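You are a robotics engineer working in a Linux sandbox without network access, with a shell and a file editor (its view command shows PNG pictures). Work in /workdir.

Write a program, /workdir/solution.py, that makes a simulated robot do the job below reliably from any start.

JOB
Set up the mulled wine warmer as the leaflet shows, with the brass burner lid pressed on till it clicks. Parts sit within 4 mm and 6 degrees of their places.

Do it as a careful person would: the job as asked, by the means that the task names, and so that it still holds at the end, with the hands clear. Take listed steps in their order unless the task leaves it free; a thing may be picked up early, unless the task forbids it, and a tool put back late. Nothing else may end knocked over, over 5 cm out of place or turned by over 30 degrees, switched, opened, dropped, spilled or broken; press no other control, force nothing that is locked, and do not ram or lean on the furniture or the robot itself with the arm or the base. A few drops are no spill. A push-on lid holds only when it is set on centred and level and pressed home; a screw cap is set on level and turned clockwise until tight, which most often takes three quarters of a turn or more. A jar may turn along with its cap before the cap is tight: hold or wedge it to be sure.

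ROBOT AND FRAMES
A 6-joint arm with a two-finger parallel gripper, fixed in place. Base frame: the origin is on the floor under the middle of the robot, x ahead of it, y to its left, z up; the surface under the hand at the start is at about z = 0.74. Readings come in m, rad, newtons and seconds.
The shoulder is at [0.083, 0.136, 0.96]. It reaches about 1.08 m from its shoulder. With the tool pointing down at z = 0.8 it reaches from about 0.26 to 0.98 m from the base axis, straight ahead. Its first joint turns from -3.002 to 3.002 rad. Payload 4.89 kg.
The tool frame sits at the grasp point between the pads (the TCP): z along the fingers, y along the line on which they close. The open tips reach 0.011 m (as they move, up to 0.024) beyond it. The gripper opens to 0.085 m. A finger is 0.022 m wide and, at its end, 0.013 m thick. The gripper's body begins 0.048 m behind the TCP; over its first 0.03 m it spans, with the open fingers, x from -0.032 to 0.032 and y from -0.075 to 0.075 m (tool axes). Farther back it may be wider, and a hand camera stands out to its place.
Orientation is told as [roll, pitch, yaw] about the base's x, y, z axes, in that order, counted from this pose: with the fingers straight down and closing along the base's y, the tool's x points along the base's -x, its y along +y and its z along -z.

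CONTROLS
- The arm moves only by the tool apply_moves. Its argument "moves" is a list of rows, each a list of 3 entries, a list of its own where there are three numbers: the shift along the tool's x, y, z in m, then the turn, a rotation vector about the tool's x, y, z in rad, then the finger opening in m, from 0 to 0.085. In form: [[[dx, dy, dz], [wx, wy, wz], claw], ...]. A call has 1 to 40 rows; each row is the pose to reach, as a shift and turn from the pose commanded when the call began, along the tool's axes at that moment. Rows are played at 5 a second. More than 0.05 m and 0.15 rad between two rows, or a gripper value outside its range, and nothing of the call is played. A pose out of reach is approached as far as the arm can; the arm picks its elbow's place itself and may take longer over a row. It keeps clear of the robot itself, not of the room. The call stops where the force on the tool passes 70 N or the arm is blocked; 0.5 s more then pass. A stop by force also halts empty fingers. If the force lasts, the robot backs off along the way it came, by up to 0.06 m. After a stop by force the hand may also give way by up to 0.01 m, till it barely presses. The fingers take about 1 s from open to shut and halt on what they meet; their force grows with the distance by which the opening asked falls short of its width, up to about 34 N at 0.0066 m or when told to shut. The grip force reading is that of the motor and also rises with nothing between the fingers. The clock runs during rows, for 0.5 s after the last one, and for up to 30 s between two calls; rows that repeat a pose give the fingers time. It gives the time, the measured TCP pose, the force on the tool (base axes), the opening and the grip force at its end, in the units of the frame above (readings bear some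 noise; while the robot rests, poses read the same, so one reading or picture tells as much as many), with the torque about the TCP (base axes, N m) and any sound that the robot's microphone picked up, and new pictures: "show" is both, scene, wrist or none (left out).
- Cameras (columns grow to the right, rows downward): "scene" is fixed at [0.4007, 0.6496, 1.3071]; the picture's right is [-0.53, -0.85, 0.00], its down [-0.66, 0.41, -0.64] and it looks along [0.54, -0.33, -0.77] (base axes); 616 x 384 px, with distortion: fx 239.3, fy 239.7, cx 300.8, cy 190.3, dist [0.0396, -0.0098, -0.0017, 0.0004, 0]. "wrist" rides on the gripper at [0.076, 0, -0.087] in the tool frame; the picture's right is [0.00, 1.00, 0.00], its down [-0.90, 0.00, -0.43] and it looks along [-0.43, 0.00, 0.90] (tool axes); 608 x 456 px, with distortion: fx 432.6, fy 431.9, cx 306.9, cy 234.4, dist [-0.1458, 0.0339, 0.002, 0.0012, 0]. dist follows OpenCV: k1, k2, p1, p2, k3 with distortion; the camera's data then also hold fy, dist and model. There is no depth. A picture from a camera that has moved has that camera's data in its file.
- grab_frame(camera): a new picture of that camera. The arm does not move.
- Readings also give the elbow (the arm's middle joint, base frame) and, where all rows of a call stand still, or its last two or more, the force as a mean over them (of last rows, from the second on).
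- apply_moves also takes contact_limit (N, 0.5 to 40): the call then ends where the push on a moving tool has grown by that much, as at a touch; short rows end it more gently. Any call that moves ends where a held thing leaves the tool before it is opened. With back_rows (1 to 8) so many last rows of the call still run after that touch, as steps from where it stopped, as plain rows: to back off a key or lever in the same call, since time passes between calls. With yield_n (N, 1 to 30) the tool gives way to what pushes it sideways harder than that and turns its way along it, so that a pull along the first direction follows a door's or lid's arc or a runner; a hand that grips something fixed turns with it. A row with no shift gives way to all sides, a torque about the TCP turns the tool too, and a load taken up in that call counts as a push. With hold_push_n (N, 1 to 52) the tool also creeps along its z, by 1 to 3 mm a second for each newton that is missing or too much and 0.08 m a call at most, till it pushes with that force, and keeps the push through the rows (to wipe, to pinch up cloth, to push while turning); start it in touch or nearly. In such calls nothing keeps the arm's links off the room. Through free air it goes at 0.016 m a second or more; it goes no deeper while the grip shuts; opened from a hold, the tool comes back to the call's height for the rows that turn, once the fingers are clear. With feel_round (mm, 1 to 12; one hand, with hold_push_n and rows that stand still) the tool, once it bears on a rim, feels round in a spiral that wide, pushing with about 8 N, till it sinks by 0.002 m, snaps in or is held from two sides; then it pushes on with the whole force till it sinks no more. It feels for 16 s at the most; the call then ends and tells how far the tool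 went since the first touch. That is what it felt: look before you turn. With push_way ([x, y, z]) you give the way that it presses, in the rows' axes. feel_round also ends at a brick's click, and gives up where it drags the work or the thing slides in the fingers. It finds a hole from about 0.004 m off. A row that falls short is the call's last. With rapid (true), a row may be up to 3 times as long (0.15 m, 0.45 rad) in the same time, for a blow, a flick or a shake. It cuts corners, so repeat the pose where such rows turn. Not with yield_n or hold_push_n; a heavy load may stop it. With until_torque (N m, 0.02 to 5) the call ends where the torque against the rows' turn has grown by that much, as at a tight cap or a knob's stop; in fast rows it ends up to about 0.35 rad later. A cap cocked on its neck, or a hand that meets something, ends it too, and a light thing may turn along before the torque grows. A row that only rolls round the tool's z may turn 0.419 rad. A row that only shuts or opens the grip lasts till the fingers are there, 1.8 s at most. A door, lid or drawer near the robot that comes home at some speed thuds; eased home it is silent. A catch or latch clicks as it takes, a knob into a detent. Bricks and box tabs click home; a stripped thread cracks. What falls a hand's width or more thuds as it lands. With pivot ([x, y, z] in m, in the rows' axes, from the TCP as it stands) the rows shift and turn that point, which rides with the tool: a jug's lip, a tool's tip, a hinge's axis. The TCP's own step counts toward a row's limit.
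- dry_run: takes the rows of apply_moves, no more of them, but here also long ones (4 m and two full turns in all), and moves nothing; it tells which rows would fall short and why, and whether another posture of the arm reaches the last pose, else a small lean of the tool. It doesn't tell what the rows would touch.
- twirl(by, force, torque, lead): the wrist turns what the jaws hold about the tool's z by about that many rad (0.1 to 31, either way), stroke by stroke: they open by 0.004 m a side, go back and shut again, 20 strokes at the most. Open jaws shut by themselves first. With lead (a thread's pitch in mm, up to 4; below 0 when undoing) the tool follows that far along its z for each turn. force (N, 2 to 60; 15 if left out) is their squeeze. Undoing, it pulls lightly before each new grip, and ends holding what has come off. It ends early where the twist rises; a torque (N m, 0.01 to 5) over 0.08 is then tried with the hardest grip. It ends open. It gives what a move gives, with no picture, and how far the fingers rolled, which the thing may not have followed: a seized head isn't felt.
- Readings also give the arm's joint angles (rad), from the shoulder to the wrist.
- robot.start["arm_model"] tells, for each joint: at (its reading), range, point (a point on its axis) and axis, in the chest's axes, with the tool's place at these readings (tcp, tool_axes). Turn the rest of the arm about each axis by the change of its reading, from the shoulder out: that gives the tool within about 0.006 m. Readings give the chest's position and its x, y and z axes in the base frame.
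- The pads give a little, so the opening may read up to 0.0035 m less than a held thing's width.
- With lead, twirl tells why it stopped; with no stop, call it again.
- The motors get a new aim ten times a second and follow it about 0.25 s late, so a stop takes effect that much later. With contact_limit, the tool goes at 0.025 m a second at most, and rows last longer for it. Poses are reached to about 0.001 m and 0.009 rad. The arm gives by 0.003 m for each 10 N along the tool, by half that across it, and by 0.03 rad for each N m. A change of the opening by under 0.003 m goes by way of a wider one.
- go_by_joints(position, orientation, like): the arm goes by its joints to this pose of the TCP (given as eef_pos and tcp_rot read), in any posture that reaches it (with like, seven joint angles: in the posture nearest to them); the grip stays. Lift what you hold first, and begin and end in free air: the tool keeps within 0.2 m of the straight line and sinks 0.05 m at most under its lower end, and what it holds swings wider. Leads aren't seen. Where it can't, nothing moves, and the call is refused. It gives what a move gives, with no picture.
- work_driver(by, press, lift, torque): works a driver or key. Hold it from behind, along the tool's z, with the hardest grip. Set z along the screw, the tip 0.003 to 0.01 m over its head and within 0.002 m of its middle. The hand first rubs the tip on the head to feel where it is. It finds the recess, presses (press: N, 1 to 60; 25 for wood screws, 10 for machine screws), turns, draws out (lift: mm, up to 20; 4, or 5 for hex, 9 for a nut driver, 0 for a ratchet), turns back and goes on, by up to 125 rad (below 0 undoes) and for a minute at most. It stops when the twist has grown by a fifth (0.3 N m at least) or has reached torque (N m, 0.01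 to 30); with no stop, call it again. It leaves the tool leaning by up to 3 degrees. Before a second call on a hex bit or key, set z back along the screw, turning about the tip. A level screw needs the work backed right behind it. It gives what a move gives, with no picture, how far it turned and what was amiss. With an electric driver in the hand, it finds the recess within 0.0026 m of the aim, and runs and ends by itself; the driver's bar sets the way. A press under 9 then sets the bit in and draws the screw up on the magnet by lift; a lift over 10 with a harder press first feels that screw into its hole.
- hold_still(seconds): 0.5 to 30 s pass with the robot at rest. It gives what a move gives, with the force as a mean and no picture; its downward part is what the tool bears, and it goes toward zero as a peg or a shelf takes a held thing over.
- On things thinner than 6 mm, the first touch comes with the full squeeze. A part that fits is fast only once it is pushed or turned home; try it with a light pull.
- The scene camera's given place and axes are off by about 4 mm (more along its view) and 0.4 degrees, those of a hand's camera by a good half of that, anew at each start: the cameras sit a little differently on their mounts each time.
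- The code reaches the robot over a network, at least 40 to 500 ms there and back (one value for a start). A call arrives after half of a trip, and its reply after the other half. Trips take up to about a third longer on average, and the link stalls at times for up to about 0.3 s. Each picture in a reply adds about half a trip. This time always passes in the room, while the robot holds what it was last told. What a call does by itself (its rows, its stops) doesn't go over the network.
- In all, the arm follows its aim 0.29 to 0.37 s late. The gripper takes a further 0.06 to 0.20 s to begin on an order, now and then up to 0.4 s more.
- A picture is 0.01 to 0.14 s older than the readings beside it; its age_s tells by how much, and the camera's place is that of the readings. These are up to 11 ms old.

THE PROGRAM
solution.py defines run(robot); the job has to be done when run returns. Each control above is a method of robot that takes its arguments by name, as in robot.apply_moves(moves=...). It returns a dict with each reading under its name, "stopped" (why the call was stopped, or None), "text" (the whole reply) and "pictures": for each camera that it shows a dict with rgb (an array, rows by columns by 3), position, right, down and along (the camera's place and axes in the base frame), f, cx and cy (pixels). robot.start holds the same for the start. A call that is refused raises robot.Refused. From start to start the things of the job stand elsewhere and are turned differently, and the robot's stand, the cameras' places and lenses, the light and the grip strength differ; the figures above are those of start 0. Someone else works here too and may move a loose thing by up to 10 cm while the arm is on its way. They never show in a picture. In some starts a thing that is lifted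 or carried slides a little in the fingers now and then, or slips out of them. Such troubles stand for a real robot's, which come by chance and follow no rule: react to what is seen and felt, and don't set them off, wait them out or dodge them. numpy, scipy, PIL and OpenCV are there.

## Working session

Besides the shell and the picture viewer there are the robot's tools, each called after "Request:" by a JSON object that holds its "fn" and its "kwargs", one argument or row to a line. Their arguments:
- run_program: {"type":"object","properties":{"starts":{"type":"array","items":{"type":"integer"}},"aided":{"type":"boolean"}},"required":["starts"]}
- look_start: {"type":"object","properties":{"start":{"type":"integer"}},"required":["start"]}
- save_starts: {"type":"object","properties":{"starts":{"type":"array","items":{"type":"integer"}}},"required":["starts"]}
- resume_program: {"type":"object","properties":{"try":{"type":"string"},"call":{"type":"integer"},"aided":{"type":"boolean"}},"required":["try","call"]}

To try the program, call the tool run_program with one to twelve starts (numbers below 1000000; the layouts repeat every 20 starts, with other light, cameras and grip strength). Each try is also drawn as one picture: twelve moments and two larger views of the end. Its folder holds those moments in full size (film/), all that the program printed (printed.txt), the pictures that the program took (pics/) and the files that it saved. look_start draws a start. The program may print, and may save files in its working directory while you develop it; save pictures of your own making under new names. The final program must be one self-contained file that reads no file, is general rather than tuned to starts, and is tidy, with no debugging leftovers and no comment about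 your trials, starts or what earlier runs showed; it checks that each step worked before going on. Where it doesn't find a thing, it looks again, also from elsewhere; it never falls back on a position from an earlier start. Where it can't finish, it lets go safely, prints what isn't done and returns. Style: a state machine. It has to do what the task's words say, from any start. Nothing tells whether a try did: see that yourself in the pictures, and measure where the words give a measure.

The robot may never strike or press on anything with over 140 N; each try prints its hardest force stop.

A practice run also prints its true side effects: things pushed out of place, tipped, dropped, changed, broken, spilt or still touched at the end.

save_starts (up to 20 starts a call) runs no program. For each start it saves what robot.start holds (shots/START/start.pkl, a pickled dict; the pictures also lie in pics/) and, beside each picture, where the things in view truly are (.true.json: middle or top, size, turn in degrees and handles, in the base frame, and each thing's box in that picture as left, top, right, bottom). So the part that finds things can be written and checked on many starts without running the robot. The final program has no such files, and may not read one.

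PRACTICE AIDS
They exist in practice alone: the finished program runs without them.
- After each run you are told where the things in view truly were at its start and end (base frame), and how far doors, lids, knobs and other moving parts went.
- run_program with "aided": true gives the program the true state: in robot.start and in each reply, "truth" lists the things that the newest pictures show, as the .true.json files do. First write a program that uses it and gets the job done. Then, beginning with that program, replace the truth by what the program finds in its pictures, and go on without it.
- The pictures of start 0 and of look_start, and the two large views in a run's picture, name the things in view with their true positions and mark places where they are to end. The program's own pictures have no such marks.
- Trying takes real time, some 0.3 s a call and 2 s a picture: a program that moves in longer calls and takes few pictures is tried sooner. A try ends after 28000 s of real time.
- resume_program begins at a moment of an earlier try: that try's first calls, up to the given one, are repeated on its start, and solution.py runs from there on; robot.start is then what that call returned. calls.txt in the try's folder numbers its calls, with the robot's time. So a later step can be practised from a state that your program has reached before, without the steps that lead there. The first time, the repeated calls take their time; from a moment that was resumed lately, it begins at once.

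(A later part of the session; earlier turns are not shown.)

```bash
cd /workdir; cat src/e_*.py src/f_*.py
```

```text
# ---------------------------------------------------------------- finding things

CERTAIN = 0.85      # a score that ends a search
SURE = 0.7          # one that tells a thing from others at a distance
SEEN = 0.55         # one that confirms it where it is expected
HINT = 0.4          # one that is worth a closer look


@dataclass
class Sighting:
    pose: np.ndarray
    score: float = 0.0


def settle(shape, pose, views, spread=ON_TABLE, reaches=(5, 3, 2, 2), colours=False):
    """Fits a shape from a guess and scores it on the two views that show it best."""
    pose, = fit([(shape, pose, views)], spread, reaches)
    rated = sorted((agreement(view, shape, pose, colours) for view in views), key=np.prod)
    scores, weights = np.transpose(rated[-2:])
    return Sighting(pose, float(scores @ weights / max(1.0, weights.sum())))


def travelled(name, before, after):
    """How far a thing has gone between two poses, at its foot or at its ends."""
    shape = SHAPES[name]
    spin = abs(wrap(yaw_of(after) - yaw_of(before), shape.period)) if shape.period else 0.0
    axis = np.outer([0.0, shape.corners[:, 2].max()], UP)
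    return max(*np.linalg.norm(apply(after, axis) - apply(before, axis), axis=1), 0.1 * spin)


def on_table(shape, pose):
    return any(np.abs(shape.resting(tilt)[2, 2:] - pose[2, 2:]).max() < 2e-4 for tilt in (0.0, *shape.tipped))


def freedom(shape, pose):
    """How a thing that was seen in this pose may be off it."""
    return ON_TABLE if on_table(shape, pose) else PERCHED


def best_of(sightings, enough):
    """The first sighting that is good enough, else the best one."""
    best = None
    for sighting in sightings:
        if best is None or sighting.score > best.score:
            best = sighting
        if best.score >= enough:
            break
    return best


def sightings_in(views, shape, allowed, tilt=0.0, z=TABLE, spread=ON_TABLE, toward=None):
    """Fits a shape that rests on a level plane at the likely places in these views, the likeliest first."""
    rest = shape.resting(tilt, z) if tilt else level(z * UP)
    rests = [level(0 * UP, yaw) @ rest for yaw in np.radians(np.arange(0, 360, 15 if is_lying(rest) else 360))]
    guesses = [(rank, -score, view, pose) for view in views
               for rank, (score, pose) in enumerate(candidates(view, shape, rests, allowed, 4))]
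    for _, _, view, pose in sorted(guesses, key=lambda guess: guess[:2]):
        if is_lying(pose):
            poses = [search_near(view, shape, shape.swung(pose, (end + by) * UP), shape.core_offset)
                     for end in (0.0, np.pi) for by in (0.0, -0.13, 0.13)]
        elif toward is None:
            poses = [search_near(view, shape, pose, shape.core_offset)]
        else:
            pose = level(place(pose), bearing(place(pose) - toward) - np.pi / 2)
            poses = [search_near(view, shape, pose, shape.core_offset, 1.4)]
        first = best_of((settle(shape, pose, [view], spread, colours=True) for pose in poses), 1.0)
        if first.score > 0.3 and allowed(place(first.pose)):
            yield settle(shape, first.pose, views, spread, (4, 2, 2), colours=True)


def sightings_askew(views, shape, pose):
    """Fits a shape that is tilted from a pose, this way and that."""
    for tilt, way in [(0.0, 0.0), *product((0.25, 0.5, 0.8), np.arange(8) * np.pi / 4)]:
        guess = shape.swung(pose, tilt * heading(way))
        guess = shifted(guess, (shape.bottom(pose) - shape.bottom(guess)) * UP)
        found = settle(shape, guess, views, PERCHED, (12, 8, 5, 3, 2, 2), colours=True)
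        if shape.bottom(found.pose) > TABLE - 0.003:
            yield found


def sightings_near(view, shape, pose, spread, allowed=lambda spots: True):
    """Fits a shape where it was last and, failing that, in wider and wider circles round that place."""
    yield settle(shape, pose, [view], spread)
    yield (near := settle(shape, search_near(view, shape, pose, 0.02, 0.3), [view], spread, colours=True))
    if near.score < SEEN:
        tilt = min((0.0, *shape.tipped), key=lambda tilt: abs(tilt - tilt_of(pose)))
        z = TABLE if on_table(shape, pose) else shape.bottom(pose)
        yield from sightings_in([view], shape, lambda spots: allowed(spots) & (apart(spots, place(pose)) < 0.16),
                                tilt, z, spread)


def after_slide(view, shape, pose, down):
    """The pose of a pinched part that may have slid down."""
    guesses = [shifted(pose, by * down) for by in np.arange(-0.006, 0.0121, 0.0015)]
    found = best_of((settle(shape, guess, [view], PINCHED, (3, 2, 2)) for guess in guesses), 1.0)
    slid = (place(found.pose) - place(pose)) @ down
    return shifted(pose, slid * down) if found.score > SEEN and abs(slid) > 0.0015 else pose


def after_swing(view, shape, pose):
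    """The pose of a part that hangs from its wall."""
    found = settle(shape, pose, [view], HANGING, (4, 3, 2, 2))
    if found.score < SURE:
        guesses = [nudge([0, 0, by, 0, swing, 0]) @ pose for swing in (0, 0.2, -0.2) for by in (0, 0.008)]
        other = best_of((settle(shape, guess, [view], HANGING, (20, 13, 8, 5, 3, 2, 2)) for guess in guesses), SURE + 0.05)
        found = other if other.score > found.score + 0.1 else found
    return found.pose if found.score > HINT else pose


def after_spin(view, shape, pose):
    """The pose of a held part that may have turned about its own axis."""
    guesses = [pose @ level(0 * UP, spin) for spin in sorted(np.arange(-12, 13) * 0.02, key=abs)]
    found = best_of((settle(shape, guess, [view], PINCHED, (4, 3, 2)) for guess in guesses), CERTAIN)
    spin = yaw_of(inverse(pose) @ found.pose)
    return pose @ level(0 * UP, spin) if found.score > SEEN and abs(spin) > 0.012 else pose

# ---------------------------------------------------------------- room to move

WAYS = np.vstack([circle(np.cos(up), np.sin(up), 120) for up in np.radians([-60, -30, 0, 30, 60])] + [-UP, UP])
BERTH = 0.02    # how far the hand and its load keep from other things on their way
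WIDE, NARROW = 0.024, 0.009  # how much wider than a part the fingers open to take it
PAD = 0.011     # the pads pinch this far beyond the tool's origin
HOUSING = lathe((0.035, -0.055), (0.06, -0.03), (0.06, 0.03), (0.035, 0.055))[::4]
KNUCKLES = box((-0.013, 0.013), (-0.076, 0.076), (-0.1, -0.024))
PALM = [lathe((0.039, -0.048), (0.039, -0.2))[::3],
        box((0.03, 0.097), (-0.016, 0.016), (-0.12, -0.077)),
        box((-0.061, -0.03), (-0.025, 0.025), (-0.12, -0.074))]


def bodies(name, pose):
    return [apply(pose, piece) for piece in SHAPES[name].pieces]


def hand_bodies(pose, pieces):
    """The hand and the wrist, with further pieces that are given in the tool's frame."""
    return [apply(pose, piece) for piece in PALM + pieces] + [HOUSING + joint for joint in wrist_joints(pose)]


def fingers(opening):
    return [KNUCKLES, *finger_pieces(opening)]


def headroom(pose, pieces):
    """How far the hand stays over the table."""
    return np.vstack(hand_bodies(pose, pieces))[:, 2].min() - TABLE


class Room:
    """Things that stand about, each convex piece as how far it reaches in many directions."""

    def __init__(self, poses):
        self.extents = np.array([(apply(pose, piece) @ WAYS.T).max(0) for name, pose in poses.items()
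                                 for piece in SHAPES[name].walls or SHAPES[name].pieces]).reshape(-1, len(WAYS))

    def gaps(self, others):
        """The gap in each direction between each of some other bodies and each of these things."""
        return np.array([(body @ WAYS.T).min(0) for body in others])[:, None] - self.extents

    def gap_to(self, others):
        return self.gaps(others).max(2).min(initial=1.0)

    def gap(self, pose, pieces):
        return self.gap_to(hand_bodies(pose, pieces))

    def least_height(self, pose, pieces):
        """How low the hand may be, here and turned like this, to keep clear of these things and of the table."""
        lacks, rising = BERTH - self.gaps(hand_bodies(pose, pieces)), WAYS[:, 2] > 0
        lacks = lacks[lacks[..., WAYS[:, 2] == 0].min(2) > 0]
        return pose[2, 3] + (lacks[:, rising] / WAYS[rising, 2]).min(1).max(initial=BERTH + 0.005 - headroom(pose, pieces))

    def route(self, corners, pieces, lowest):
        """A way by these corners that is nowhere higher than it must be. It lingers at both ends, so as not to cut them."""
        start, goal = corners[0], corners[-1]
        poses = [start] + through(start, corners[1:])
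        for _ in range(2):
            needs = maximum_filter([max(lowest, self.least_height(pose, pieces)) for pose in poses], 3)
            for end in (start, goal):
                needs = np.maximum(needs, [end[2, 3] - 1.5 * apart(place(pose), place(end)) for pose in poses])
            poses = [within_reach(shifted(pose, (z - pose[2, 3]) * UP)) for pose, z in zip(poses, needs)]
        legs = [through(leg[0], leg[1:], 0.045, 0.145) for leg in ([start, poses[0]], poses, [poses[-1], goal])]
        return [pose for leg in legs for pose in leg + leg[-1:]]


def risk(poses, held):
    """How far and how high a way takes a held part."""
    feet = np.array([place(pose @ held) for pose in poses])
    return np.linalg.norm(np.diff(feet, axis=0), axis=1) @ (feet[1:, 2] - TABLE + 0.02)


def backed(pose, by):
    """The hand drawn back along its fingers."""
    return pose @ rigid([0, 0, -by])


def awkwardness(pose):
    """What speaks against a pose of the hand: a far roll, a stretched arm."""
    return 0.06 * wrist_roll(pose) ** 2 + 10 * max(0.0, stretch(pose) - 0.95)


def tightness(gap, least=0.001):
    """What speaks against a gap between the hand and other things."""
    return 40 * max(0.0, 0.025 - gap) + 100 * max(0.0, 0.008 - gap) if gap > least else np.inf


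def cheapest(options, further):
    """From (cost, option) pairs, the options in the order of their full cost.

    further gives the rest of an option's cost, and is called only where that matters.
    """
    queue = [(cost, number, False, option) for number, (cost, option) in enumerate(options)]
    heapify(queue)
    while queue:
        cost, number, rated, option = heappop(queue)
        if rated:
            yield option
        elif (more := further(option)) < np.inf:
            heappush(queue, (cost + more, number, True, option))


@dataclass
class Step:
    """One step of the leaflet."""
    part: str
    task: str
    base: str               # what the part rests on
    rise: float             # its underside over that of its base
    entry: float            # how far over its seat it still touches nothing
    pinch: tuple            # how high over its underside it is pinched, and how wide it is there
    waist: tuple            # the same, for a part that has tipped over
    lean: float             # how far the hand may lean at the seat
    squeeze: float = 0.0026  # how much narrower the fingers are asked to shut
    touch: float = 3.5      # the push that tells of the seat, in newtons
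    topples: tuple = ()     # a tilt from which it falls onto its underside

    @property
    def shape(self):
        return SHAPES[self.part]

    @property
    def turns(self):
        """The turns about the vertical at which the part may be set down."""
        return np.arange(0, 2 * np.pi - 0.01, self.shape.period or np.pi / 24)

    @property
    def probes(self):
        """Offsets from the seat at which to try it, one after the other."""
        ways = np.radians([0, 180, 60, 240, 120, 300])
        turns = [level(0 * UP, yaw) for yaw in (0.02, -0.02) if self.shape.period]
        return [np.eye(4), *(rigid(0.0015 * heading(way)) for way in ways), *turns,
                *(rigid(0.0028 * heading(way + np.pi / 2)) for way in ways)]

    @property
    def level(self):
        """The height of its underside over the table, once in its place."""
        return self.rise + sum(step.level for step in STEPS if step.part == self.base)

    def grasps(self, pose):
        """Ways to grasp the part: what speaks against each, the pose of the hand and the width between its pads."""
        return sorted(self.righting_grasps(pose) if is_tipped(pose) else self.upright_grasps(pose),
                      key=lambda grasp: grasp[0])

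    def upright_grasps(self, pose):
        height, width = self.pinch
        for lean, yaw in product((0.0, 0.15, -0.15, 0.3, -0.3, 0.45, -0.45, 0.6, -0.6), np.arange(24) * np.pi / 12):
            for side, cost in self.pinches(wrap(yaw, np.pi)):
                pinch = (height + 0.008 * abs(lean)) * UP + side * heading(yaw + np.pi / 2)
                cost += 2 * abs(lean) + (abs(lean) > self.lean + 0.01)
                yield cost, pose @ backed(hand_at(pinch, yaw, lean), PAD), width

    def pinches(self, askew):
        """How far beside its middle the part may be pinched by a hand turned this much from its length.

        The kettle is pinched at its wall, best with a handle between the fingers and the camera.
        """
        if self.part == "kettle":
            return [(side, abs(askew - np.sign(side) * np.pi / 4)) for side in (-0.059, 0.059) if abs(askew) < 0.8]
        if self.part == "cradle":
            return [(0.0, 0.6 * abs(askew) + 3 * (abs(askew) > 0.55))]
        return [(0.0, 0.0)]

    def righting_grasps(self, pose):
        """The hand leans toward the part's top, and stands it up by leaning the other way.

        A grasp that can't do so may still take the part out of a tight place.
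        """
        for (waist, width, cost), lean in product(self.waists(pose), np.arange(-14, 13) * 0.075):
            hand = backed(hand_at(0 * UP, 0.0, lean), PAD)
            lift = max(0.0, 0.003 - headroom(waist @ hand, fingers(width)))
            hand = waist @ shifted(hand, lift * UP)
            if lift < min(0.01, 0.006 / np.cos(lean)) and Room({self.part: pose}).gap(hand, []) > 0.002:
                held = self.squared(inverse(hand) @ pose)
                for rest in self.rests(held, width)[:1]:
                    cost += 0.3 * (lean > 0) + 3 * (tilt_of(rest) > tilt_of(pose) - 0.5)
                    yield cost + lean ** 2 + lean_of(rest @ inverse(held)) ** 2, hand, width

    def waists(self, pose):
        """Where a tipped part can be pinched: frames with y from pad to pad, each with its width and its cost."""
        height, width = self.waist
        length, over = self.shape.corners[:, 2].max(), turn([np.pi, 0, 0])
        if is_lying(pose):
            along = level(place(pose), bearing(pose[:3, 2])) @ nudge([0, 0, 0, 0, tilt_of(pose) - np.pi / 2, 0])
            for yaw in (0.0, np.pi):
                for roll in (0.0, 0.15, -0.15, 0.3, -0.3):
                    yield along @ level([height, 0, 0], yaw) @ nudge([0, 0, 0, roll, 0, 0]), width, 4 * abs(roll)
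                if length + WIDE < OPEN:
                    yield along @ level([length / 2, 0, 0], yaw + np.pi / 2), length, 0.5
            return
        for yaw in self.turns[::max(1, len(self.turns) // 16)]:
            yield pose @ rigid(height * UP, over) @ level(0 * UP, yaw), width, 0.0
            for end in (-0.06, 0.06) * (self.part == "cradle"):
                yield pose @ rigid([end, 0, 0.002], over) @ level(0 * UP, yaw), 0.0234, 4.0

    def squared(self, held):
        """A round part's pose in the hand, spun to have its x axis in one plane with the fingers."""
        return held if self.shape.period else held @ level(0 * UP, bearing(held[2, :3]))

    def rests(self, held, width):
        """Poses over the origin in which the hand could leave the part on the table, the most upright first."""
        rests = []
        for tilt in sorted((0.0, *self.topples, *self.shape.tipped)):
            for sign in (1, -1):
                rest = self.shape.resting(sign * tilt, TABLE + 0.016 * (tilt in self.topples))
                hand = rest @ inverse(held)
                if lean_of(hand) < 1.25 and headroom(hand, fingers(width)) > 0.001:
                    rests.append(rest)
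                    break
        return rests


STEPS = [
    Step("cup", "the fuel cup in the stand's ring", "stand", 0.010, 0.011, (0.024, 0.0478), (0.021, 0.0478), 0.15),
    Step("lid", "the burner lid pressed onto the cup", "cup", 0.028, 0.011, (0.025, 0.0316), (0.005, 0.0545), 0.1,
         topples=(1.08,)),
    Step("kettle", "the kettle in the forks", "stand", 0.073, 0.028, (0.063, 0.0052), (0.063, 0.0052), 0.3,
         squeeze=0.0052, touch=6.0),
    Step("basket", "the spice basket in the kettle's ring", "kettle", 0.004, 0.011, (0.053, 0.0397), (0.03, 0.039), 0.45),
    Step("cradle", "the sugar cradle across the kettle", "kettle", 0.080, 0.022, (0.014, 0.0547), (0.008, 0.0547), 0.6,
         topples=(1.0,)),
    Step("loaf", "the sugar loaf in the cradle", "cradle", 0.003, 0.019, (0.052, 0.0405), (0.04, 0.042), 0.6,
         squeeze=0.0034),
]
```

```bash
cd /workdir; sed -n 1,330p src/g_job.py
```

```text
# ---------------------------------------------------------------- the job

HIGH = 1.16             # from here the hand surveys the table
FAR, NEAR = 0.19, 0.065  # from this far back the hand looks at a part before it grasps it
LOOSE = 0.014           # how much wider than a part the fingers open to leave it


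class Trouble(Exception):
    """A step went wrong; the machine goes on in the given state."""

    def __init__(self, what, state):
        super().__init__(what)
        self.state = state


class Job:
    """The state machine. Each state is a method that returns the next state."""

    TROUBLES = 12       # for each step

    def __init__(self, robot):
        self.robot = robot
        self.arm = Arm(robot)
        self.mount = np.zeros(6)
        self.poses = {}         # where things were seen last
        self.built = []         # the parts that are in their places
        self.held = None        # the held part's pose in the tool's frame
        self.past_load = None   # a view in that frame, less what the part hides
        self.hand = None        # the pose that the hand is making for
        self.target = None      # and that for the held part
        self.width = None       # the part's width where it is pinched
        self.before = None      # a view of the warmer without the part
        self.area = None        # the outline of what is known to be table
        self.space = None       # and of where there is no wall
        self.failed = []        # poses of the hand that were tried for this part in vain
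        self.mistaken = []      # sightings of it that a closer look didn't bear out
        self.reviewed = False   # whether the warmer was checked since
        self.troubles = 0

    @property
    def step(self):
        return STEPS[len(self.built)]

    @property
    def anchor(self):
        """The largest thing in sight that tells where the warmer is."""
        return "kettle" if "kettle" in self.built else "stand"

    def run(self, state):
        while state:
            try:
                state = state()
            except (Trouble, self.robot.Refused) as trouble:
                print(f"{trouble}.")
                self.troubles += 1
                state = getattr(trouble, "state", self.back_off) if self.troubles <= self.TROUBLES else self.give_up

    # ------------------------------------------------------------ moving

    def room(self, *left_out):
        return Room({name: pose for name, pose in self.poses.items() if name not in left_out})

    def load(self):
        return [] if self.held is None else bodies(self.step.part, self.held)

    def exposure(self, hand):
        """What speaks against a pose with the hand or the wrist out where there may be a wall."""
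        if self.space is None:
            return 0.0
        out = max(beyond(self.space, point) for point in (place(hand), wrist_joints(hand)[0]))
        return (max(0.0, out - 0.05) / 0.04) ** 2

    def moved_freely(self, done):
        """Checks a move through free air."""
        if self.held is not None and not self.arm.holds:
            self.held = None
            raise Trouble(f"The {self.step.part} slipped out of the fingers", self.recover)
        if not done:
            raise Trouble("The arm didn't get where it was sent", self.back_off)

    def route(self, *corners, lowest=TABLE):
        room = self.room() if self.held is None else self.room(self.step.part)
        pieces = fingers(max(self.arm.claw, self.arm.opening)) + self.load()
        return room.route([*corners[:-1], within_reach(corners[-1])], pieces, lowest)

    def routes(self, goal):
        """Ways to a pose, the best first. An empty hand stays high; a load goes low, and round things where it can."""
        start = self.arm.aim
        if self.held is None:
            heights = sorted((start[2, 3], goal[2, 3]), reverse=True)
            return (self.route(start, goal, lowest=max(z, 1.12 * ("leaflet" not in self.poses))) for z in heights)
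        line, aside = path(start, goal), heading(bearing(place(goal) - place(start)) + np.pi / 2)
        vias = [shifted(line[len(line) * k // 3], by * aside) for k in (1, 2) for by in (-0.14, -0.07, 0.07, 0.14)]
        detours = [self.route(start, via, goal) for via in vias
                   if apart(place(start), place(goal)) > 0.15 and beyond(self.area, place(via)) < 0 and reachable(via)]
        return iter(sorted([self.route(start, goal), *detours], key=lambda poses: risk(poses, self.held)))

    def travel(self, *goals):
        """Goes to the first of these poses that the arm can get to; if it is stopped, it comes back the way it went."""
        arm, start = self.arm, self.arm.aim
        routes = chain.from_iterable(map(self.routes, goals))
        best = next(routes)
        poses = next(filter(arm.can_play, chain([best], routes)), best)
        done = arm.play(poses, **(dict(contact_limit=15) if self.exposure(poses[-1]) > 0.25 else {}))
        if not done and (self.held is None or arm.holds):
            reached = np.argmin([np.abs(pose - arm.aim).max() for pose in poses])
            arm.play(through(arm.aim, poses[:reached][::-1] + [start]))
            self.failed.append(self.hand)
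        self.moved_freely(done)

    def placing_hand(self, rise=0.0):
        return shifted(self.target @ inverse(self.held), rise * UP)

    def lower(self, entry):
        """Lines the part up over its target and lowers it till it bears; gives how high it stayed."""
        self.moved_freely(self.arm.land(self.placing_hand(entry)))
        self.arm.lift(-entry - 0.006, 0.0012, contact_limit=self.step.touch)
        self.moved_freely(True)
        return self.arm.pose[2, 3] - self.placing_hand()[2, 3]

    def let_go(self):
        self.poses[self.step.part] = self.target
        self.held = None
        self.arm.grip(self.arm.opening + LOOSE)

    def set_aside(self):
        """Leaves the part on the table, as nearly upright as the hold allows."""
        self.target = self.choose_spot()
        self.hand = self.placing_hand()
        self.gauge_hold(self.look_from(self.placing_hand(0.04)))
        self.moved_freely(self.arm.move(self.placing_hand(0.014), 0.013))
        if not on_table(self.step.shape, self.target):
            self.moved_freely(self.arm.move(self.placing_hand(), 0.003))
        elif self.lower(0.01) > 0.008:
            self.arm.lift(0.03)
            raise Trouble(f"The {self.step.part} met something on the table", self.put_down)
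        self.let_go()
        self.moved_freely(self.arm.move(within_reach(backed(self.arm.aim, 0.1)), 0.015))

    # ------------------------------------------------------------ seeing

    def look(self):
        picture = self.robot.grab_frame(camera="wrist")["pictures"]["wrist"]
        return View(picture, self.mount, self.arm.pose, self.arm.opening)

    def look_from(self, *goals):
        self.travel(*goals)
        return self.look()

    def look_about(self, goal):
        """A view from a pose or, where the robot's own body bars that, from nearer to the space ahead of it."""
        inward, room = ([0.55, 0.0, 0.0] - place(goal)) * [1, 1, 0], self.room()
        others = [shifted(goal, share * inward) for share in (0.15, 0.3, 0.45, 0.6)]
        for hand in others:
            hand[2, 3] = max(hand[2, 3], room.least_height(hand, fingers(OPEN)))
        return self.look_from(goal, *others)

    @staticmethod
    def lookouts(middle, turns, lean=0.22):
        """Poses from which the camera looks all round a point."""
        point = middle * min(1.0, 0.6 / apart(middle, 0 * UP))
        return [hand_at([*point[:2], HIGH], bearing(point) + np.radians(by), lean) for by in turns]

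    def lookout_toward(self, spot):
        """A pose for a better look at a doubtful spot, which stays near the stand."""
        middle = place(self.poses["stand"])
        way = bearing(spot - middle)
        point = middle + heading(way) * np.clip(apart(spot, middle) - 0.12, 0.0, 0.32)
        return hand_at([*point[:2], 1.08], way)

    def over_stand(self, z=1.09):
        """Two poses of the hand over the stand, its camera clear of the forks."""
        middle = place(self.poses["stand"])
        yaw = arm_bearing(middle)
        yaw += wrap(yaw_of(self.poses["stand"]) + np.pi / 2 - yaw, np.pi)
        return [hand_at([*middle[:2], z], yaw + by) for by in (0.0, -np.sign(yaw - arm_bearing(middle)) * 2.0)]

    def free_for(self, name):
        """Tells of places on the table whether a thing could stand there."""
        def allowed(spots):
            free = apart(spots, ARM_AXIS) < 1.15
            if "stand" in self.poses:
                free &= apart(spots, place(self.poses["stand"])) < 0.75
            for other, pose in self.poses.items():
                x, y, _ = np.moveaxis(apply(inverse(pose), spots), -1, 0)
                if other == "leaflet":
                    free &= (other == name) | (y < 0) | (abs(x + 0.134) > 0.22)
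                elif other != name and name != "stand":
                    free &= np.hypot(x, y) > 0.035
            return free
        return allowed

    def find(self, name, views):
        toward = place(self.poses["stand"]) if name == "leaflet" else None
        return best_of(sightings_in(views, SHAPES[name], self.free_for(name), toward=toward), SURE + 0.05)

    def seek(self, name, views, lookouts):
        """Finds a standing thing in the views, or else from one lookout after another."""
        lookouts, doubted = list(lookouts), []
        while True:
            found = self.find(name, views)
            if found and found.score >= SURE:
                self.poses[name] = found.pose
                return True
            if found and found.score > HINT and len(doubted) < 4 and "stand" in self.poses \
                    and all(apart(place(found.pose), spot) > 0.02 for spot in doubted):
                doubted.append(place(found.pose))
                views = [self.look_about(self.lookout_toward(doubted[-1]))]
            elif lookouts:
                views = [self.look_about(lookouts.pop(0))]
            else:
                return False

    def fallen(self, views, spot, reach):
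        """Sightings of the part near a spot, any way up, first on the table and then on the warmer."""
        step, middle, free = self.step, place(self.poses["stand"]), self.free_for(self.step.part)
        known = [body for name, pose in self.poses.items() for body in bodies(name, pose)]
        searches = [([view.past(known) for view in views], lambda spots: free(spots) & (apart(spots, spot) < reach), 0.0)]
        if reach < 0.2 and apart(spot, middle) < reach + 0.14:
            heights = dict.fromkeys([round(step.level, 2), 0.01, *(0.08, 0.15) * ("kettle" in self.built)])
            searches += [(views, lambda spots: apart(spots, middle) < 0.14, height) for height in heights]
        for (seen_in, allowed, height), tilt in product(searches, (0.0, *step.shape.tipped)):
            if tilt < 2 or height < 0.02 or height > 0.1:
                for found in sightings_in(seen_in, step.shape, allowed, tilt, TABLE + height,
                                          PERCHED if height else ON_TABLE):
                    if self.is_credible(found):
                        yield found

    def is_credible(self, found):
        """Whether a sighting is no known mistake and, if it is off the table, leans on something and wasn't there before."""
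        step, pose = self.step, found.pose
        if not on_table(step.shape, pose):
            if self.room(step.part).gap_to(bodies(step.part, pose)) > 0.012:
                return False
            if self.before and agreement(self.before, step.shape, pose, True)[0] > found.score - 0.25:
                return False
        return all(travelled(step.part, pose, other) > 0.008 for other in self.mistaken)

    def identify(self, views, spot, reach):
        """The best sighting of the part near a spot; where none is certain, it may be leaning on something."""
        sightings = []
        for found in self.fallen(views, spot, reach):
            if found.score >= CERTAIN:
                return found
            sightings.append(found)
        sightings.sort(key=lambda found: -found.score)
        askew = (tilted for found in sightings[:3] for tilted in sightings_askew(views, self.step.shape, found.pose))
        tilted = best_of(filter(self.is_credible, askew), CERTAIN)
        return tilted if tilted and tilted.score > sightings[0].score + 0.08 else best_of(sightings, 0.0)

    def examine(self, spot, reach):
        """Looks closely at a spot from two sides; tells whether the part was found there."""
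        middle, room = place(self.poses["stand"]), self.room()
        if apart(spot, middle) < 0.14:
            hands = self.over_stand()
        else:
            hands = []
            for yaw in bearing(spot - [*self.area.mean((0, 1)), 0.0]) + np.array([-0.7, 0.7]):
                point = spot - heading(yaw) * max(0.03, beyond(self.area, spot) + 0.03)
                hands.append(max((within_reach(hand_at([*point[:2], z], yaw)) for z in (0.96, 1.01, 1.06, 1.11)),
                                 key=lambda hand: min(room.gap(hand, fingers(OPEN)), 0.05)))
        found = self.identify([self.look_about(hand) for hand in hands], spot, reach)
        if found and found.score >= SEEN:
            self.poses[self.step.part] = found.pose
        return self.step.part in self.poses

    def in_place(self, pose, enough):
        """Looks from above whether the part sits level in its seat, near this pose."""
        step = self.step
        views = map(self.look_from, self.over_stand(max(0.96, pose[2, 3] + step.pinch[0] + 0.15)))
        found = best_of((settle(step.shape, pose, [view], ON_TABLE, (8, 5, 3, 2, 2)) for view in views), SURE)
        if found.score < enough or travelled(step.part, self.seat_pose(), found.pose) > 0.004:
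            return False
        self.poses[step.part] = found.pose
        return True

    def follow(self, view, earlier=()):
        """Finds the part afresh in a near view; tells whether it is still where it was."""
        name, shape, pose = self.step.part, self.step.shape, self.poses[self.step.part]
        found = best_of(sightings_near(view, shape, pose, freedom(shape, pose), self.free_for(name)), SURE)
        if found.score < SEEN:
            found = best_of([found, *filter(self.is_credible, sightings_askew([view, *earlier], shape, pose))], CERTAIN)
        if found.score < SEEN:
            self.failed.append(self.hand)
            self.mistaken += [pose] * (not on_table(shape, pose))
            raise Trouble(f"The {name} isn't where it was", self.search)
        slack = 0.012 if not earlier else 0.003 if on_table(shape, found.pose) else 0.007
        stayed = travelled(name, pose, found.pose) < slack
        if stayed:
            found = settle(shape, found.pose, [view, *earlier], freedom(shape, found.pose))
        self.poses[name] = found.pose
        return stayed

    def gauge_hold(self, view):
        """Looks whether the part has slid, swung or turned between the fingers."""
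        name, shape, near = self.step.part, self.step.shape, view.from_hand()
        if name == "kettle":
            self.held = after_swing(near, shape, self.held)
        else:
            self.held = after_slide(near, shape, self.held, -view.hand[2, :3])
        if shape.period:
            self.held = after_spin(near, shape, self.held)
        self.poses[name] = view.hand @ self.held
        self.past_load = near.past(self.load())

    def look_past_load(self, name):
        """A view of a thing from a point that is low and on the way to the seat."""
        view, points = self.past_load, apply(self.poses[name], SHAPES[name].corners)
        here, over, room = self.arm.aim, self.placing_hand(self.step.entry + 0.02), self.room(self.step.part)
        rated = []
        for shift in box(*[np.arange(-5, 6) * 0.04] * 2, (0.0, 0.04, 0.09, 0.15)):
            hand = shifted(over, shift)
            if reachable(hand) and beyond(self.area, place(hand @ self.held)) < 0:
                seen = view.index(view.project(points, hand @ view.pose))[2].mean()
                way = apart(place(here), place(hand)) + np.linalg.norm(shift)
                rated.append((2 * max(0.0, 0.5 - seen) + 0.5 * way + shift[2], hand))
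        roomy = (pair for pair in sorted(rated, key=lambda pair: pair[0])
                 if room.gap(pair[1], fingers(self.arm.opening) + self.load()) > BERTH)
        hands = cheapest(islice(roomy, 10), lambda hand: 10 * risk(self.route(here, hand) + self.route(hand, over), self.held))
        view = self.look_from(*islice(hands, 3), shifted(over, 0.15 * UP))
        self.gauge_hold(view)
        return view.past(bodies(self.step.part, self.poses[self.step.part]))

    # ------------------------------------------------------------ choosing

    def first_in_reach(self, options, hands, lack):
        """The first option whose poses of the hand the arm can get through, else the very first."""
        barred, first = [], next(options, None)
        if first is None:
            raise lack
```

```bash
cd /workdir; sed -n 331,640p src/g_job.py
```

```text
        for option in islice(chain([first], options), 200):
            start, *further = map(within_reach, hands(option))
            forearm = wrist_joints(start)[2]
            if all(np.linalg.norm(forearm - other) > 0.03 for other in barred):
                if any(self.arm.can_play(poses + through(start, further)) for poses in islice(self.routes(start), 2)):
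                    return option
                barred.append(forearm)
        return first

    def choose_grasp(self):
        """The hand's pose at the part, the part's width there, and the fingers' opening: less where room is scarce."""
        step, pose, room = self.step, self.poses[self.step.part], self.room(self.step.part)

        def crowding(grasp):
            hand, pieces = grasp[0], fingers(grasp[2])
            if room.gap(hand, pieces) < 0.001:
                return np.inf
            load = bodies(step.part, inverse(hand) @ pose)
            coming = [within_reach(backed(hand, by)) for by in (0.0, 0.02, 0.045, 0.075, 0.11, 0.15, FAR)]
            leaving = [within_reach(shifted(backed(hand, 0.045), z * UP)) for z in (0.0, 0.04, 0.08, 0.12)]
            return tightness(min(*(room.gap(on, pieces) for on in coming), *(room.gap(on, pieces + load) for on in leaving)))

        options = []
        for cost, hand, width in step.grasps(pose):
            if reachable(hand) and reachable(backed(hand, NEAR)):
                cost += self.doubt(hand) + self.exposure(backed(hand, FAR)) + awkwardness(backed(hand, NEAR))
                options += [(cost, (hand, width, width + WIDE)), (cost + 0.8, (hand, width, width + NARROW))]
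        return self.first_in_reach(cheapest(options, crowding), lambda grasp: [backed(grasp[0], FAR), grasp[0]],
                                   Trouble(f"There is no room to grasp the {step.part}", self.search))

    def doubt(self, hand):
        """How often a pose like this one has failed."""
        return sum(np.abs(hand - other).max() < 0.2 for other in self.failed if other is not None)

    def seat_pose(self):
        """Where the part belongs: on the middle of its base, turned like the stand."""
        stand = self.poses["stand"]
        x, y, _ = apply(inverse(stand), place(self.poses[self.step.base]))
        return stand @ rigid([x, 0.0 if self.step.part == "cradle" else y, self.step.level])

    def choose_turn(self):
        """The part on its seat, turned so as to leave the hand most room."""
        step, loose = self.step, fingers(self.arm.opening + LOOSE)
        around, under = self.room(step.part, *self.built), self.room(step.part)

        def crowding(hand):
            gaps = [under.gap(hand, [KNUCKLES])] + [around.gap(shifted(hand, z * UP), loose) for z in (0.0, 0.04, 0.08)]
            return tightness(min(gaps), 0.004)

        hands = [self.seat_pose() @ level(0 * UP, yaw) @ inverse(self.held) for yaw in step.turns]
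        options = [(awkwardness(hand), hand) for hand in hands
                   if reachable(hand) and (step.part != "lid" or lean_of(hand) < 0.1)]
        return self.first_in_reach(cheapest(options, crowding), lambda hand: [shifted(hand, 0.07 * UP), hand],
                                   Trouble(f"The {step.part} needs another hold", self.put_down)) @ self.held

    def choose_spot(self):
        """The part on a free spot of the table, near by, where it is easy to grasp anew."""
        step, room, here = self.step, self.room(self.step.part), self.arm.aim
        spots = grid(0.5, 0.05) + place(self.poses["stand"]) * [1, 1, 0]
        spots = [spot for spot in spots if beyond(self.area, spot) < -0.03]

        def crowding(hands):
            if not all(map(reachable, hands)):
                return np.inf
            gap = min(room.gap(hands[0], self.load()), *(room.gap(hand, fingers(OPEN)) for hand in hands))
            strain = max(self.exposure(hand) + 10 * max(0.0, abs(stretch(hand) - 0.65) - 0.2) for hand in hands)
            return strain + tightness(gap - 0.025, -0.02) + awkwardness(hands[0]) + self.doubt(hands[0])

        options = []
        for rank, rest in enumerate(step.rests(self.held, self.width)):
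            holds = [rest @ inverse(self.held), backed(rest @ inverse(self.held), 0.1)]
            if is_tipped(rest) and on_table(step.shape, rest):
                holds += [backed(hand, by) for _, hand, _ in step.grasps(rest)[:1] for by in (FAR, 0.0)]
            for spot, yaw in product(spots, np.arange(12) * np.pi / 6):
                hands = [level(spot, yaw) @ hold for hold in holds]
                way = apart(spot, place(here)) + 0.1 * abs(wrist_roll(hands[0]) - wrist_roll(here))
                options.append((3 * rank + way + 2 * max(0.0, abs(bearing(spot)) - 1.0), hands))
        return self.first_in_reach(cheapest(options, crowding), lambda hands: hands,
                                   Trouble(f"There is no room to put the {step.part} down", self.back_off))[0] @ self.held

    # ------------------------------------------------------------ states

    def get_ready(self):
        self.arm.unfold()
        return self.survey

    def survey(self):
        """Finds the stand, gauges the hand's camera on it, and finds all the rest."""
        self.poses.clear()
        scene = View(self.robot.grab_frame(camera="scene")["pictures"]["scene"])
        if not self.seek("stand", [scene], self.lookouts(place(self.arm.pose), (0, 60, 120, -60, -120))):
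            raise Trouble("The stand wasn't found", self.survey)
        middle = place(self.poses["stand"])
        views = [self.look_about(pose) for pose in self.lookouts(middle, (70, 20, -30, -80, -130))]
        found = best_of((found for view in views[1:] if (found := self.find("stand", [view]))), CERTAIN)
        if not found or found.score < SEEN:
            raise Trouble("The stand isn't where it seemed to be", self.survey)
        self.poses["stand"], = fit([(SHAPES["stand"], found.pose, views)], ON_TABLE, (9, 6, 4, 3, 2), self.mount)
        middle = place(self.poses["stand"])
        more = self.lookouts(middle, (-100, -50, 0, 50, 100, 150), 0.4) + self.lookouts(middle, (150, 50, -50, -150), 0)
        for name in ("leaflet", "kettle", "cup", "lid", "basket", "loaf", "cradle"):
            self.seek(name, views, more)
        near = [self.look_from(hand_at([*middle[:2], 1.0], bearing(middle) + by)) for by in (-1.6, 1.4)]
        stand, = fit([(SHAPES["stand"], self.poses["stand"], views + near)], ON_TABLE, (5, 4, 3, 2, 2), self.mount)
        if min(agreement(view, SHAPES["stand"], stand)[0] for view in near) < SURE:
            raise Trouble("The stand has moved", self.survey)
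        self.poses["stand"] = stand
        corners = [body for name, pose in self.poses.items() for body in bodies(name, pose)]
        self.area = outline_of(corners)
        self.space = outline_of([*corners, self.robot.start["eef_pos"], box((0.0, 0.3), (-0.3, 0.3), [0.0])])
        return self.begin

    def begin(self):
        """Starts on a step."""
        self.failed, self.mistaken, self.reviewed, self.troubles = [], [], False, 0
        self.before = self.look_from(self.over_stand()[0])
        return self.approach

    def search(self):
        """Looks for the part where it was last, then all over the table."""
        name, middle = self.step.part, place(self.poses["stand"])
        last = self.poses.pop(name, None)
        self.arm.claw = OPEN
        if not any(self.examine(*spot) for spot in self.likely_spots(middle if last is None else place(last))):
            self.mistaken.clear()
            self.troubles += 3
            raise Trouble(f"The {name} wasn't found", self.search)
        if name != "lid" and travelled(name, self.seat_pose(), self.poses[name]) < 0.008 and self.in_place(self.seat_pose(), SURE):
            return self.accept
        return self.review if on_table(self.step.shape, self.poses[name]) and not self.reviewed else self.approach

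    def likely_spots(self, last):
        """Spots to be examined, each with how far around it; the hand looks about for them as they are needed."""
        middle, doubted = place(self.poses["stand"]), []
        yield last, 0.16
        for lookout in self.lookouts(middle, (-30, -80, 20, -130, 70, 120)) + self.lookouts(middle, (180, 60, -60), 0):
            for found in sorted(self.fallen([self.look_about(lookout)], middle, 0.75), key=lambda found: -found.score)[:2]:
                spot = place(found.pose)
                if found.score > HINT + max(0.0, beyond(self.area, spot)) and all(apart(spot, other) > 0.06 for other in doubted):
                    doubted.append(spot)
                    yield spot, 0.08
        yield middle, 0.16

    def review(self):
        """After a mishap, looks whether the warmer has shifted and whether its topmost part is still in place."""
        views = [self.look_from(hand) for hand in self.over_stand()]
        shape, pose = SHAPES[self.anchor], self.poses[self.anchor]
        found = best_of((found for view in views for found in sightings_near(view, shape, pose, ON_TABLE)), SURE)
        found = settle(shape, found.pose, views)
        if found.score >= SEEN and travelled(self.anchor, pose, found.pose) > 0.0015:
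            for name in ["stand", *self.built]:
                self.poses[name] = found.pose @ inverse(pose) @ self.poses[name]
        if self.built:
            top = self.built.pop()
            if not self.in_place(self.poses[top], SEEN):
                self.before = None
                raise Trouble(f"The {top} is out of its place", self.search)
            self.built.append(top)
        self.reviewed = True
        return self.approach

    def approach(self):
        """Brings the open hand just over the part, checking twice where the part is."""
        step = self.step
        if step.part not in self.poses:
            return self.search
        self.arm.claw = OPEN
        self.hand, self.width, claw = self.choose_grasp()
        view = self.look_from(backed(self.hand, FAR))
        if not self.realign(view):
            raise Trouble(f"The {step.part} has moved", self.approach)
        self.arm.claw = claw
        self.moved_freely(self.arm.move(backed(self.hand, NEAR)))
        if not self.realign(self.look(), [view]):
            raise Trouble(f"The {step.part} has moved", self.approach)
        return self.grasp

    def realign(self, view, earlier=()):
        """Takes the grasp along with the part; a round part's spin tells nothing."""
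        before = self.poses[self.step.part]
        stayed = self.follow(view, earlier)
        after = self.poses[self.step.part]
        if not self.step.shape.period:
            after = after @ level(0 * UP, yaw_of(inverse(after) @ before))
        self.hand = after @ inverse(before) @ self.hand
        return stayed

    def grasp(self):
        """Lowers the fingers round the part, shuts them gently and lifts it a little."""
        step, arm, pose, claw = self.step, self.arm, self.poses[self.step.part], self.arm.claw
        if not arm.land(self.hand, step=0.005, contact_limit=5):
            self.failed.append(self.hand)
            raise Trouble(f"The fingers didn't get round the {step.part}", self.back_off)
        found = settle(step.shape, pose, [self.look()], freedom(step.shape, pose), (8, 5, 3, 2))
        if found.score < 0.35 or travelled(step.part, pose, found.pose) > 0.004:
            raise Trouble(f"The {step.part} isn't between the fingers", self.back_off)
        arm.grip(self.width - step.squeeze)
        if not arm.holds or arm.opening > self.width + 0.003:
            arm.grip(claw)
            self.failed.append(self.hand)
            raise Trouble(f"The fingers didn't shut on the {step.part} as they should", self.back_off)
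        self.held = step.squared(inverse(arm.pose) @ pose)
        self.held[1, 3] -= place(inverse(arm.pose) @ self.hand)[1]
        self.moved_freely(arm.move(backed(arm.aim, 0.045), 0.012))
        self.gauge_hold(self.look())
        return self.carry if on_table(step.shape, pose) and not is_tipped(pose) else self.put_down

    def put_down(self):
        """Sets the part on the table, to take a better hold of it."""
        self.set_aside()
        raise Trouble(f"The {self.step.part} was set down for a new hold", self.search)

    def carry(self):
        """Carries the part to a point near its seat, and looks whether the warmer is still where it was."""
        self.target = self.choose_turn()
        name, pose = self.anchor, self.poses[self.anchor]
        view = self.look_past_load(name)
        found, = fit([(SHAPES[name], pose, [view])], IN_PLACE)
        if (agreement(view, SHAPES[name], found)[0] < HINT or travelled(name, pose, found) > 0.003) and not self.reviewed:
            raise Trouble(f"The {name} isn't where it was", self.put_down)
        return self.seat

    def seat(self):
        """Lowers the part into its seat; where it stays on the rim, tries again a little to each side."""
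        step = self.step
        self.target = middle = self.choose_turn()
        self.travel(self.placing_hand(step.entry + 0.02))
        self.moved_freely(self.arm.move(self.placing_hand(step.entry + 0.004), 0.008))
        self.arm.grip(0.0)
        for offset in step.probes:
            self.gauge_hold(self.look())
            self.target = middle @ offset
            short = self.lower(step.entry)
            if -0.0055 < short < (0.0048 if step.part == "lid" else 0.0035):
                return self.press if step.part == "lid" else self.check
            self.moved_freely(self.arm.lift(max(0.004, step.entry - short), 0.005))
        self.moved_freely(self.arm.lift(0.02))
        self.reviewed = False
        raise Trouble(f"The {step.part} didn't go into its seat", self.put_down)

    def press(self):
        """Presses the lid home till it clicks."""
        arm = self.arm
        arm.heard = ""
        arm.play([arm.aim] * 15, hold_push_n=45)
        arm.unload()
        if not arm.heard:
            arm.lift(0.03, 0.005)
            raise Trouble("The lid didn't click", self.carry)
        return self.check

    def check(self):
        """Lets go and looks whether the part sits where it belongs."""
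        step, seat = self.step, self.target
        self.let_go()
        self.moved_freely(self.arm.lift(0.07))
        self.arm.claw = OPEN
        if not self.in_place(seat, SEEN) and step.part != "lid":
            self.reviewed = False
            raise Trouble(f"The {step.part} isn't seen in its place", self.search)
        return self.accept

    def accept(self):
        self.built.append(self.step.part)
        return self.begin if len(self.built) < len(STEPS) else self.finish

    def back_off(self):
        """Draws the hand back and, if it is empty, turns it fingers down, which frees a folded wrist."""
        arm = self.arm
        arm.move(within_reach(backed(arm.aim, NEAR)), 0.013, contact_limit=15)
        self.moved_freely(True)
        if self.held is not None:
            return self.carry
        if lean_of(arm.aim) > 0.5:
            upright, room = hand_at(place(arm.aim), arm_bearing(place(arm.aim)) + wrist_roll(arm.aim)), self.room()
            upright[2, 3] = max(upright[2, 3], room.least_height(upright, fingers(OPEN)))
            arm.play(room.route([arm.aim, within_reach(upright)], fingers(OPEN), TABLE), contact_limit=15)
        return self.survey if self.area is None else self.approach

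    def recover(self):
        """Takes the hand up and away from a part that has fallen."""
        self.poses[self.step.part] = level([*place(self.arm.pose)[:2], TABLE])
        self.reviewed = False
        self.arm.grip(self.arm.opening + LOOSE)
        self.arm.move(within_reach(shifted(backed(self.arm.aim, 0.08), 0.04 * UP)), 0.02)
        return self.search

    def finish(self):
        self.arm.lift(0.02)
        print("The mulled wine warmer is set up.")

    def give_up(self):
        """Puts down what the hand holds, clears the work and tells what is left to do."""
        try:
            if self.held is not None:
                self.set_aside()
            self.arm.lift(max(0.0, 1.05 - self.arm.aim[2, 3]), contact_limit=10)
        except (Trouble, self.robot.Refused) as trouble:
            print(f"{trouble}.")
        print("Not done: " + "; ".join(step.task for step in STEPS[len(self.built):]) + ".")


def run(robot):
    job = Job(robot)
    job.run(job.get_ready)
```

Request:
{"fn": "run_program", "kwargs": {
  "starts": [325,343,353],
  "aided": true
}}

```text
start 325: the program ran to its end; ended at 1215 s after 553 calls; force stops 0; side effects: none; picture: runs/036_start325/film.png
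truly, at the start (base frame, m): iron warmer stand middle [0.291, -0.568, 0.825], turned -66.0 degrees; fuel cup middle [0.11, -0.388, 0.757], turned 154.0 degrees; copper kettle middle [0.56, -0.489, 0.784], turned -139.0 degrees; spice basket middle [0.099, -0.747, 0.769], turned 27.0 degrees; sugar cradle middle [0.025, -0.633, 0.748], turned 157.0 degrees; sugar loaf middle [-0.123, -0.765, 0.791], turned -18.0 degrees; brass burner lid middle [0.057, -0.504, 0.751], turned 77.0 degrees
truly, at the end (base frame, m): iron warmer stand middle [0.291, -0.568, 0.825], turned -66.0 degrees; copper kettle middle [0.292, -0.567, 0.857], turned -66.0 degrees; spice basket middle [0.292, -0.566, 0.846], turned 28.0 degrees; sugar cradle middle [0.291, -0.568, 0.902], turned -65.0 degrees; sugar loaf middle [0.29, -0.568, 0.947], turned -10.0 degrees
The cup was turned over (induced).
The cup slipped out of the fingers.
The kettle has moved.
The basket was turned over (induced).
The basket was set down for a new hold.
The basket was set down for a new hold.
The cradle slipped out of the fingers.
The loaf slipped out of the fingers.
The arm didn't get where it was sent.
The arm didn't get where it was sent.
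The loaf was turned over (induced).
The loaf was set down for a new hold.
The mulled wine warmer is set up.

start 343: the program ran to its end; ended at 925 s after 537 calls; force stops 0; side effects: none; picture: runs/036_start343/film.png
truly, at the start (base frame, m): iron warmer stand middle [0.78, -0.106, 0.825], turned 23.0 degrees; fuel cup middle [0.609, -0.47, 0.757], turned -48.0 degrees; copper kettle middle [0.933, -0.202, 0.784], turned -137.0 degrees; spice basket middle [0.42, -0.52, 0.769], turned -175.0 degrees; sugar cradle middle [0.549, -0.268, 0.748], turned 54.0 degrees; sugar loaf middle [0.622, -0.58, 0.791], turned 50.0 degrees; brass burner lid middle [0.772, -0.336, 0.751], turned -82.0 degrees
truly, at the end (base frame, m): iron warmer stand middle [0.78, -0.106, 0.825], turned 23.0 degrees; fuel cup middle [0.779, -0.106, 0.767], turned 157.0 degrees; copper kettle middle [0.78, -0.106, 0.857], turned -156.0 degrees; spice basket middle [0.779, -0.107, 0.846], turned -126.0 degrees; sugar cradle middle [0.781, -0.107, 0.902], turned 23.0 degrees; sugar loaf middle [0.782, -0.107, 0.947], turned 69.0 degrees; brass burner lid middle [0.779, -0.106, 0.789], turned -97.0 degrees
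The cup was turned over (induced).
The basket was turned over (induced).
The basket was set down for a new hold.
The basket was set down for a new hold.
The cradle slipped out of the fingers.
The loaf was turned over (induced).
The loaf was set down for a new hold.
The mulled wine warmer is set up.

start 353: the program ran to its end; ended at 1226 s after 682 calls; force stops 0; side effects: none; picture: runs/036_start353/film.png
truly, at the start (base frame, m): iron warmer stand middle [0.546, -0.286, 0.825], turned 139.0 degrees; fuel cup middle [0.764, -0.372, 0.757], turned 25.0 degrees; copper kettle middle [1.011, -0.195, 0.784], turned -32.0 degrees; spice basket middle [0.438, -0.658, 0.769], turned 172.0 degrees; sugar cradle middle [0.647, -0.485, 0.748], turned -89.0 degrees; sugar loaf middle [0.39, -0.582, 0.791], turned -119.0 degrees; brass burner lid middle [0.359, -0.402, 0.751], turned -141.0 degrees
truly, at the end (base frame, m): iron warmer stand middle [0.546, -0.286, 0.825], turned 139.0 degrees; copper kettle middle [0.547, -0.286, 0.857], turned -40.0 degrees; spice basket middle [0.547, -0.286, 0.846], turned -123.0 degrees; sugar cradle middle [0.548, -0.286, 0.902], turned 139.0 degrees; sugar loaf middle [0.548, -0.286, 0.947], turned -102.0 degrees
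The cup was turned over (induced).
The cup was set down for a new hold.
The cup was set down for a new hold.
The basket was turned over (induced).
The basket was set down for a new hold.
The basket slipped out of the fingers.
The basket was set down for a new hold.
The cradle was turned over (induced).
The cradle was set down for a new hold.
The cradle was set down for a new hold.
The loaf slipped out of the fingers.
The loaf was set down for a new hold.
The mulled wine warmer is set up.
```

```bash
cd /workdir; grep -n -B8 -A6 "didn't get where" runs/036_start325/log.txt | cut -c1-330
```

```text
1992-   DRY 24 would fall short: row 15, 16, 17, 18, 19, 20, 21, 22, 23, 24 (row 15: the arm would meet the robot's body; short by 0.03 m and 0.087 rad; another post
1993-   GRASP loaf lean 0.60 roll -0.00 width 40.5 claw 64.5
1994-   #447 apply_moves n=18  t=1005.5 p=[-0.0464, -0.6494, 0.9641] r=[0.0, -0.597, -2.122] F=[0.1, -0.5, 0.1] op=0.0852 g=0.1    
1995-   #448 look
1996-      settle loaf 1 1.00 [-105.4 -746.6  740. ] yaw -4.2 tilt 0.0
1997-      settle loaf 1 1.00 [-105.4 -746.6  740. ] yaw -4.6 tilt 0.0
1998-   FOLLOW loaf True [-105.4 -746.6  740. ] yaw -4.6 tilt 0.0  TRUE [-0.106, -0.747] foot 0.74 yaw -18.0 tilt 0
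1999-   #449 apply_moves n=5  t=1008.1 p=[-0.0516, -0.6584, 0.9488] r=[0.0, -0.597, -2.122] F=[0.4, 0.4, -0.5] op=0.0643 g=0.1 [-1.894, 0.368, 0.0, 1.937, 2.89, 1.698, 0.19]   SHORT arm can: row 1 (row 1: the arm would meet the robot's body; short by 0.013 m and 0.0 rad) joints allow a turn about the tool's z of: [2.793, -3.142]
2000:!! TROUBLE The arm didn't get where it was sent
2001-== back_off loaf call 449 cpu 301
2002-   #450 apply_moves n=6 {'contact_limit': 15} t=1012.0 p=[-0.0322, -0.6274, 1.001] r=[0.0, -0.597, -2.122] F=[-0.3, 1.0, -0.6] op=0.0643 g=0.1    
2003-   #451 apply_moves n=10 {'contact_limit': 15} t=1014.2 p=[-0.0324, -0.6275, 1.0016] r=[0.002, -0.175, -2.124] F=[0.2, -0.3, -0.4] op=0.0643 g=0.1 [-1.916, 0.281, 0.0, 1.669, 2.122, 1.606, 0.204]   SHORT arm can: row 6 (row 6: the arm would meet the robot's body; short by 0.0 m and 0.052 rad) joints allow a turn about the t
2004-== approach loaf call 451 cpu 301
2005-   DRY 16 would fall short: row 9, 10, 11, 12, 13, 14, 15, 16 (row 9: the arm would meet the robot's body; short by 0.038 m and 0.0 rad; another posture of the 
2006-   DRY 16 would fall short: row 5, 6, 7, 8, 9, 10, 11, 12, 13, 14, 15, 16 (row 5: the arm would meet the robot's body; short by 0.004 m and 0.035 rad; another p
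2007-   GRASP loaf lean 0.60 roll -0.00 width 40.5 claw 64.5
2008-   #456 apply_moves n=10  t=1019.9 p=[-0.0437, -0.6597, 0.9669] r=[0.016, -0.775, -2.178] F=[0.2, 0.1, -0.3] op=0.0853 g=0.0    
2009-   #457 look
2010-      settle loaf 1 1.00 [-105.9 -746.9  740. ] yaw -5.1 tilt 0.0
2011-      settle loaf 1 1.00 [-105.9 -747.   740. ] yaw -6.9 tilt 0.0
2012-   FOLLOW loaf True [-105.9 -747.   740. ] yaw -6.9 tilt 0.0  TRUE [-0.106, -0.747] foot 0.74 yaw -18.0 tilt 0
2013-   #458 apply_moves n=5  t=1022.8 p=[-0.0935, -0.7327, 0.8771] r=[0.016, -0.775, -2.178] F=[0.4, 0.0, -0.1] op=0.0643 g=0.0    
2014:!! TROUBLE The arm didn't get where it was sent
2015-== back_off loaf call 458 cpu 301
2016-   #459 apply_moves n=7 {'contact_limit': 15} t=1026.7 p=[-0.0679, -0.694, 0.9237] r=[0.016, -0.775, -2.178] F=[0.9, 0.8, 0.2] op=0.0643 g=0.1    
2017-   #460 apply_moves n=11 {'contact_limit': 15} t=1030.1 p=[-0.0681, -0.694, 0.9239] r=[-0.004, 0.004, -2.164] F=[-0.07, 0.04, -0.17] op=0.0643 g=0.1    
2018-== approach loaf call 460 cpu 301
2019-   DRY 16 would fall short: row 3, 4, 5, 6, 7, 8, 9, 10, 11, 12, 13, 14, 15 (row 3: the arm would meet the robot's body; short by 0.004 m and 0.052 rad; another
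2020-   DRY 16 would fall short: row 4, 5, 6, 7, 8, 9, 10, 11, 12, 13, 14 (row 4: the arm would meet the robot's body; short by 0.009 m and 0.105 rad; another postur
```

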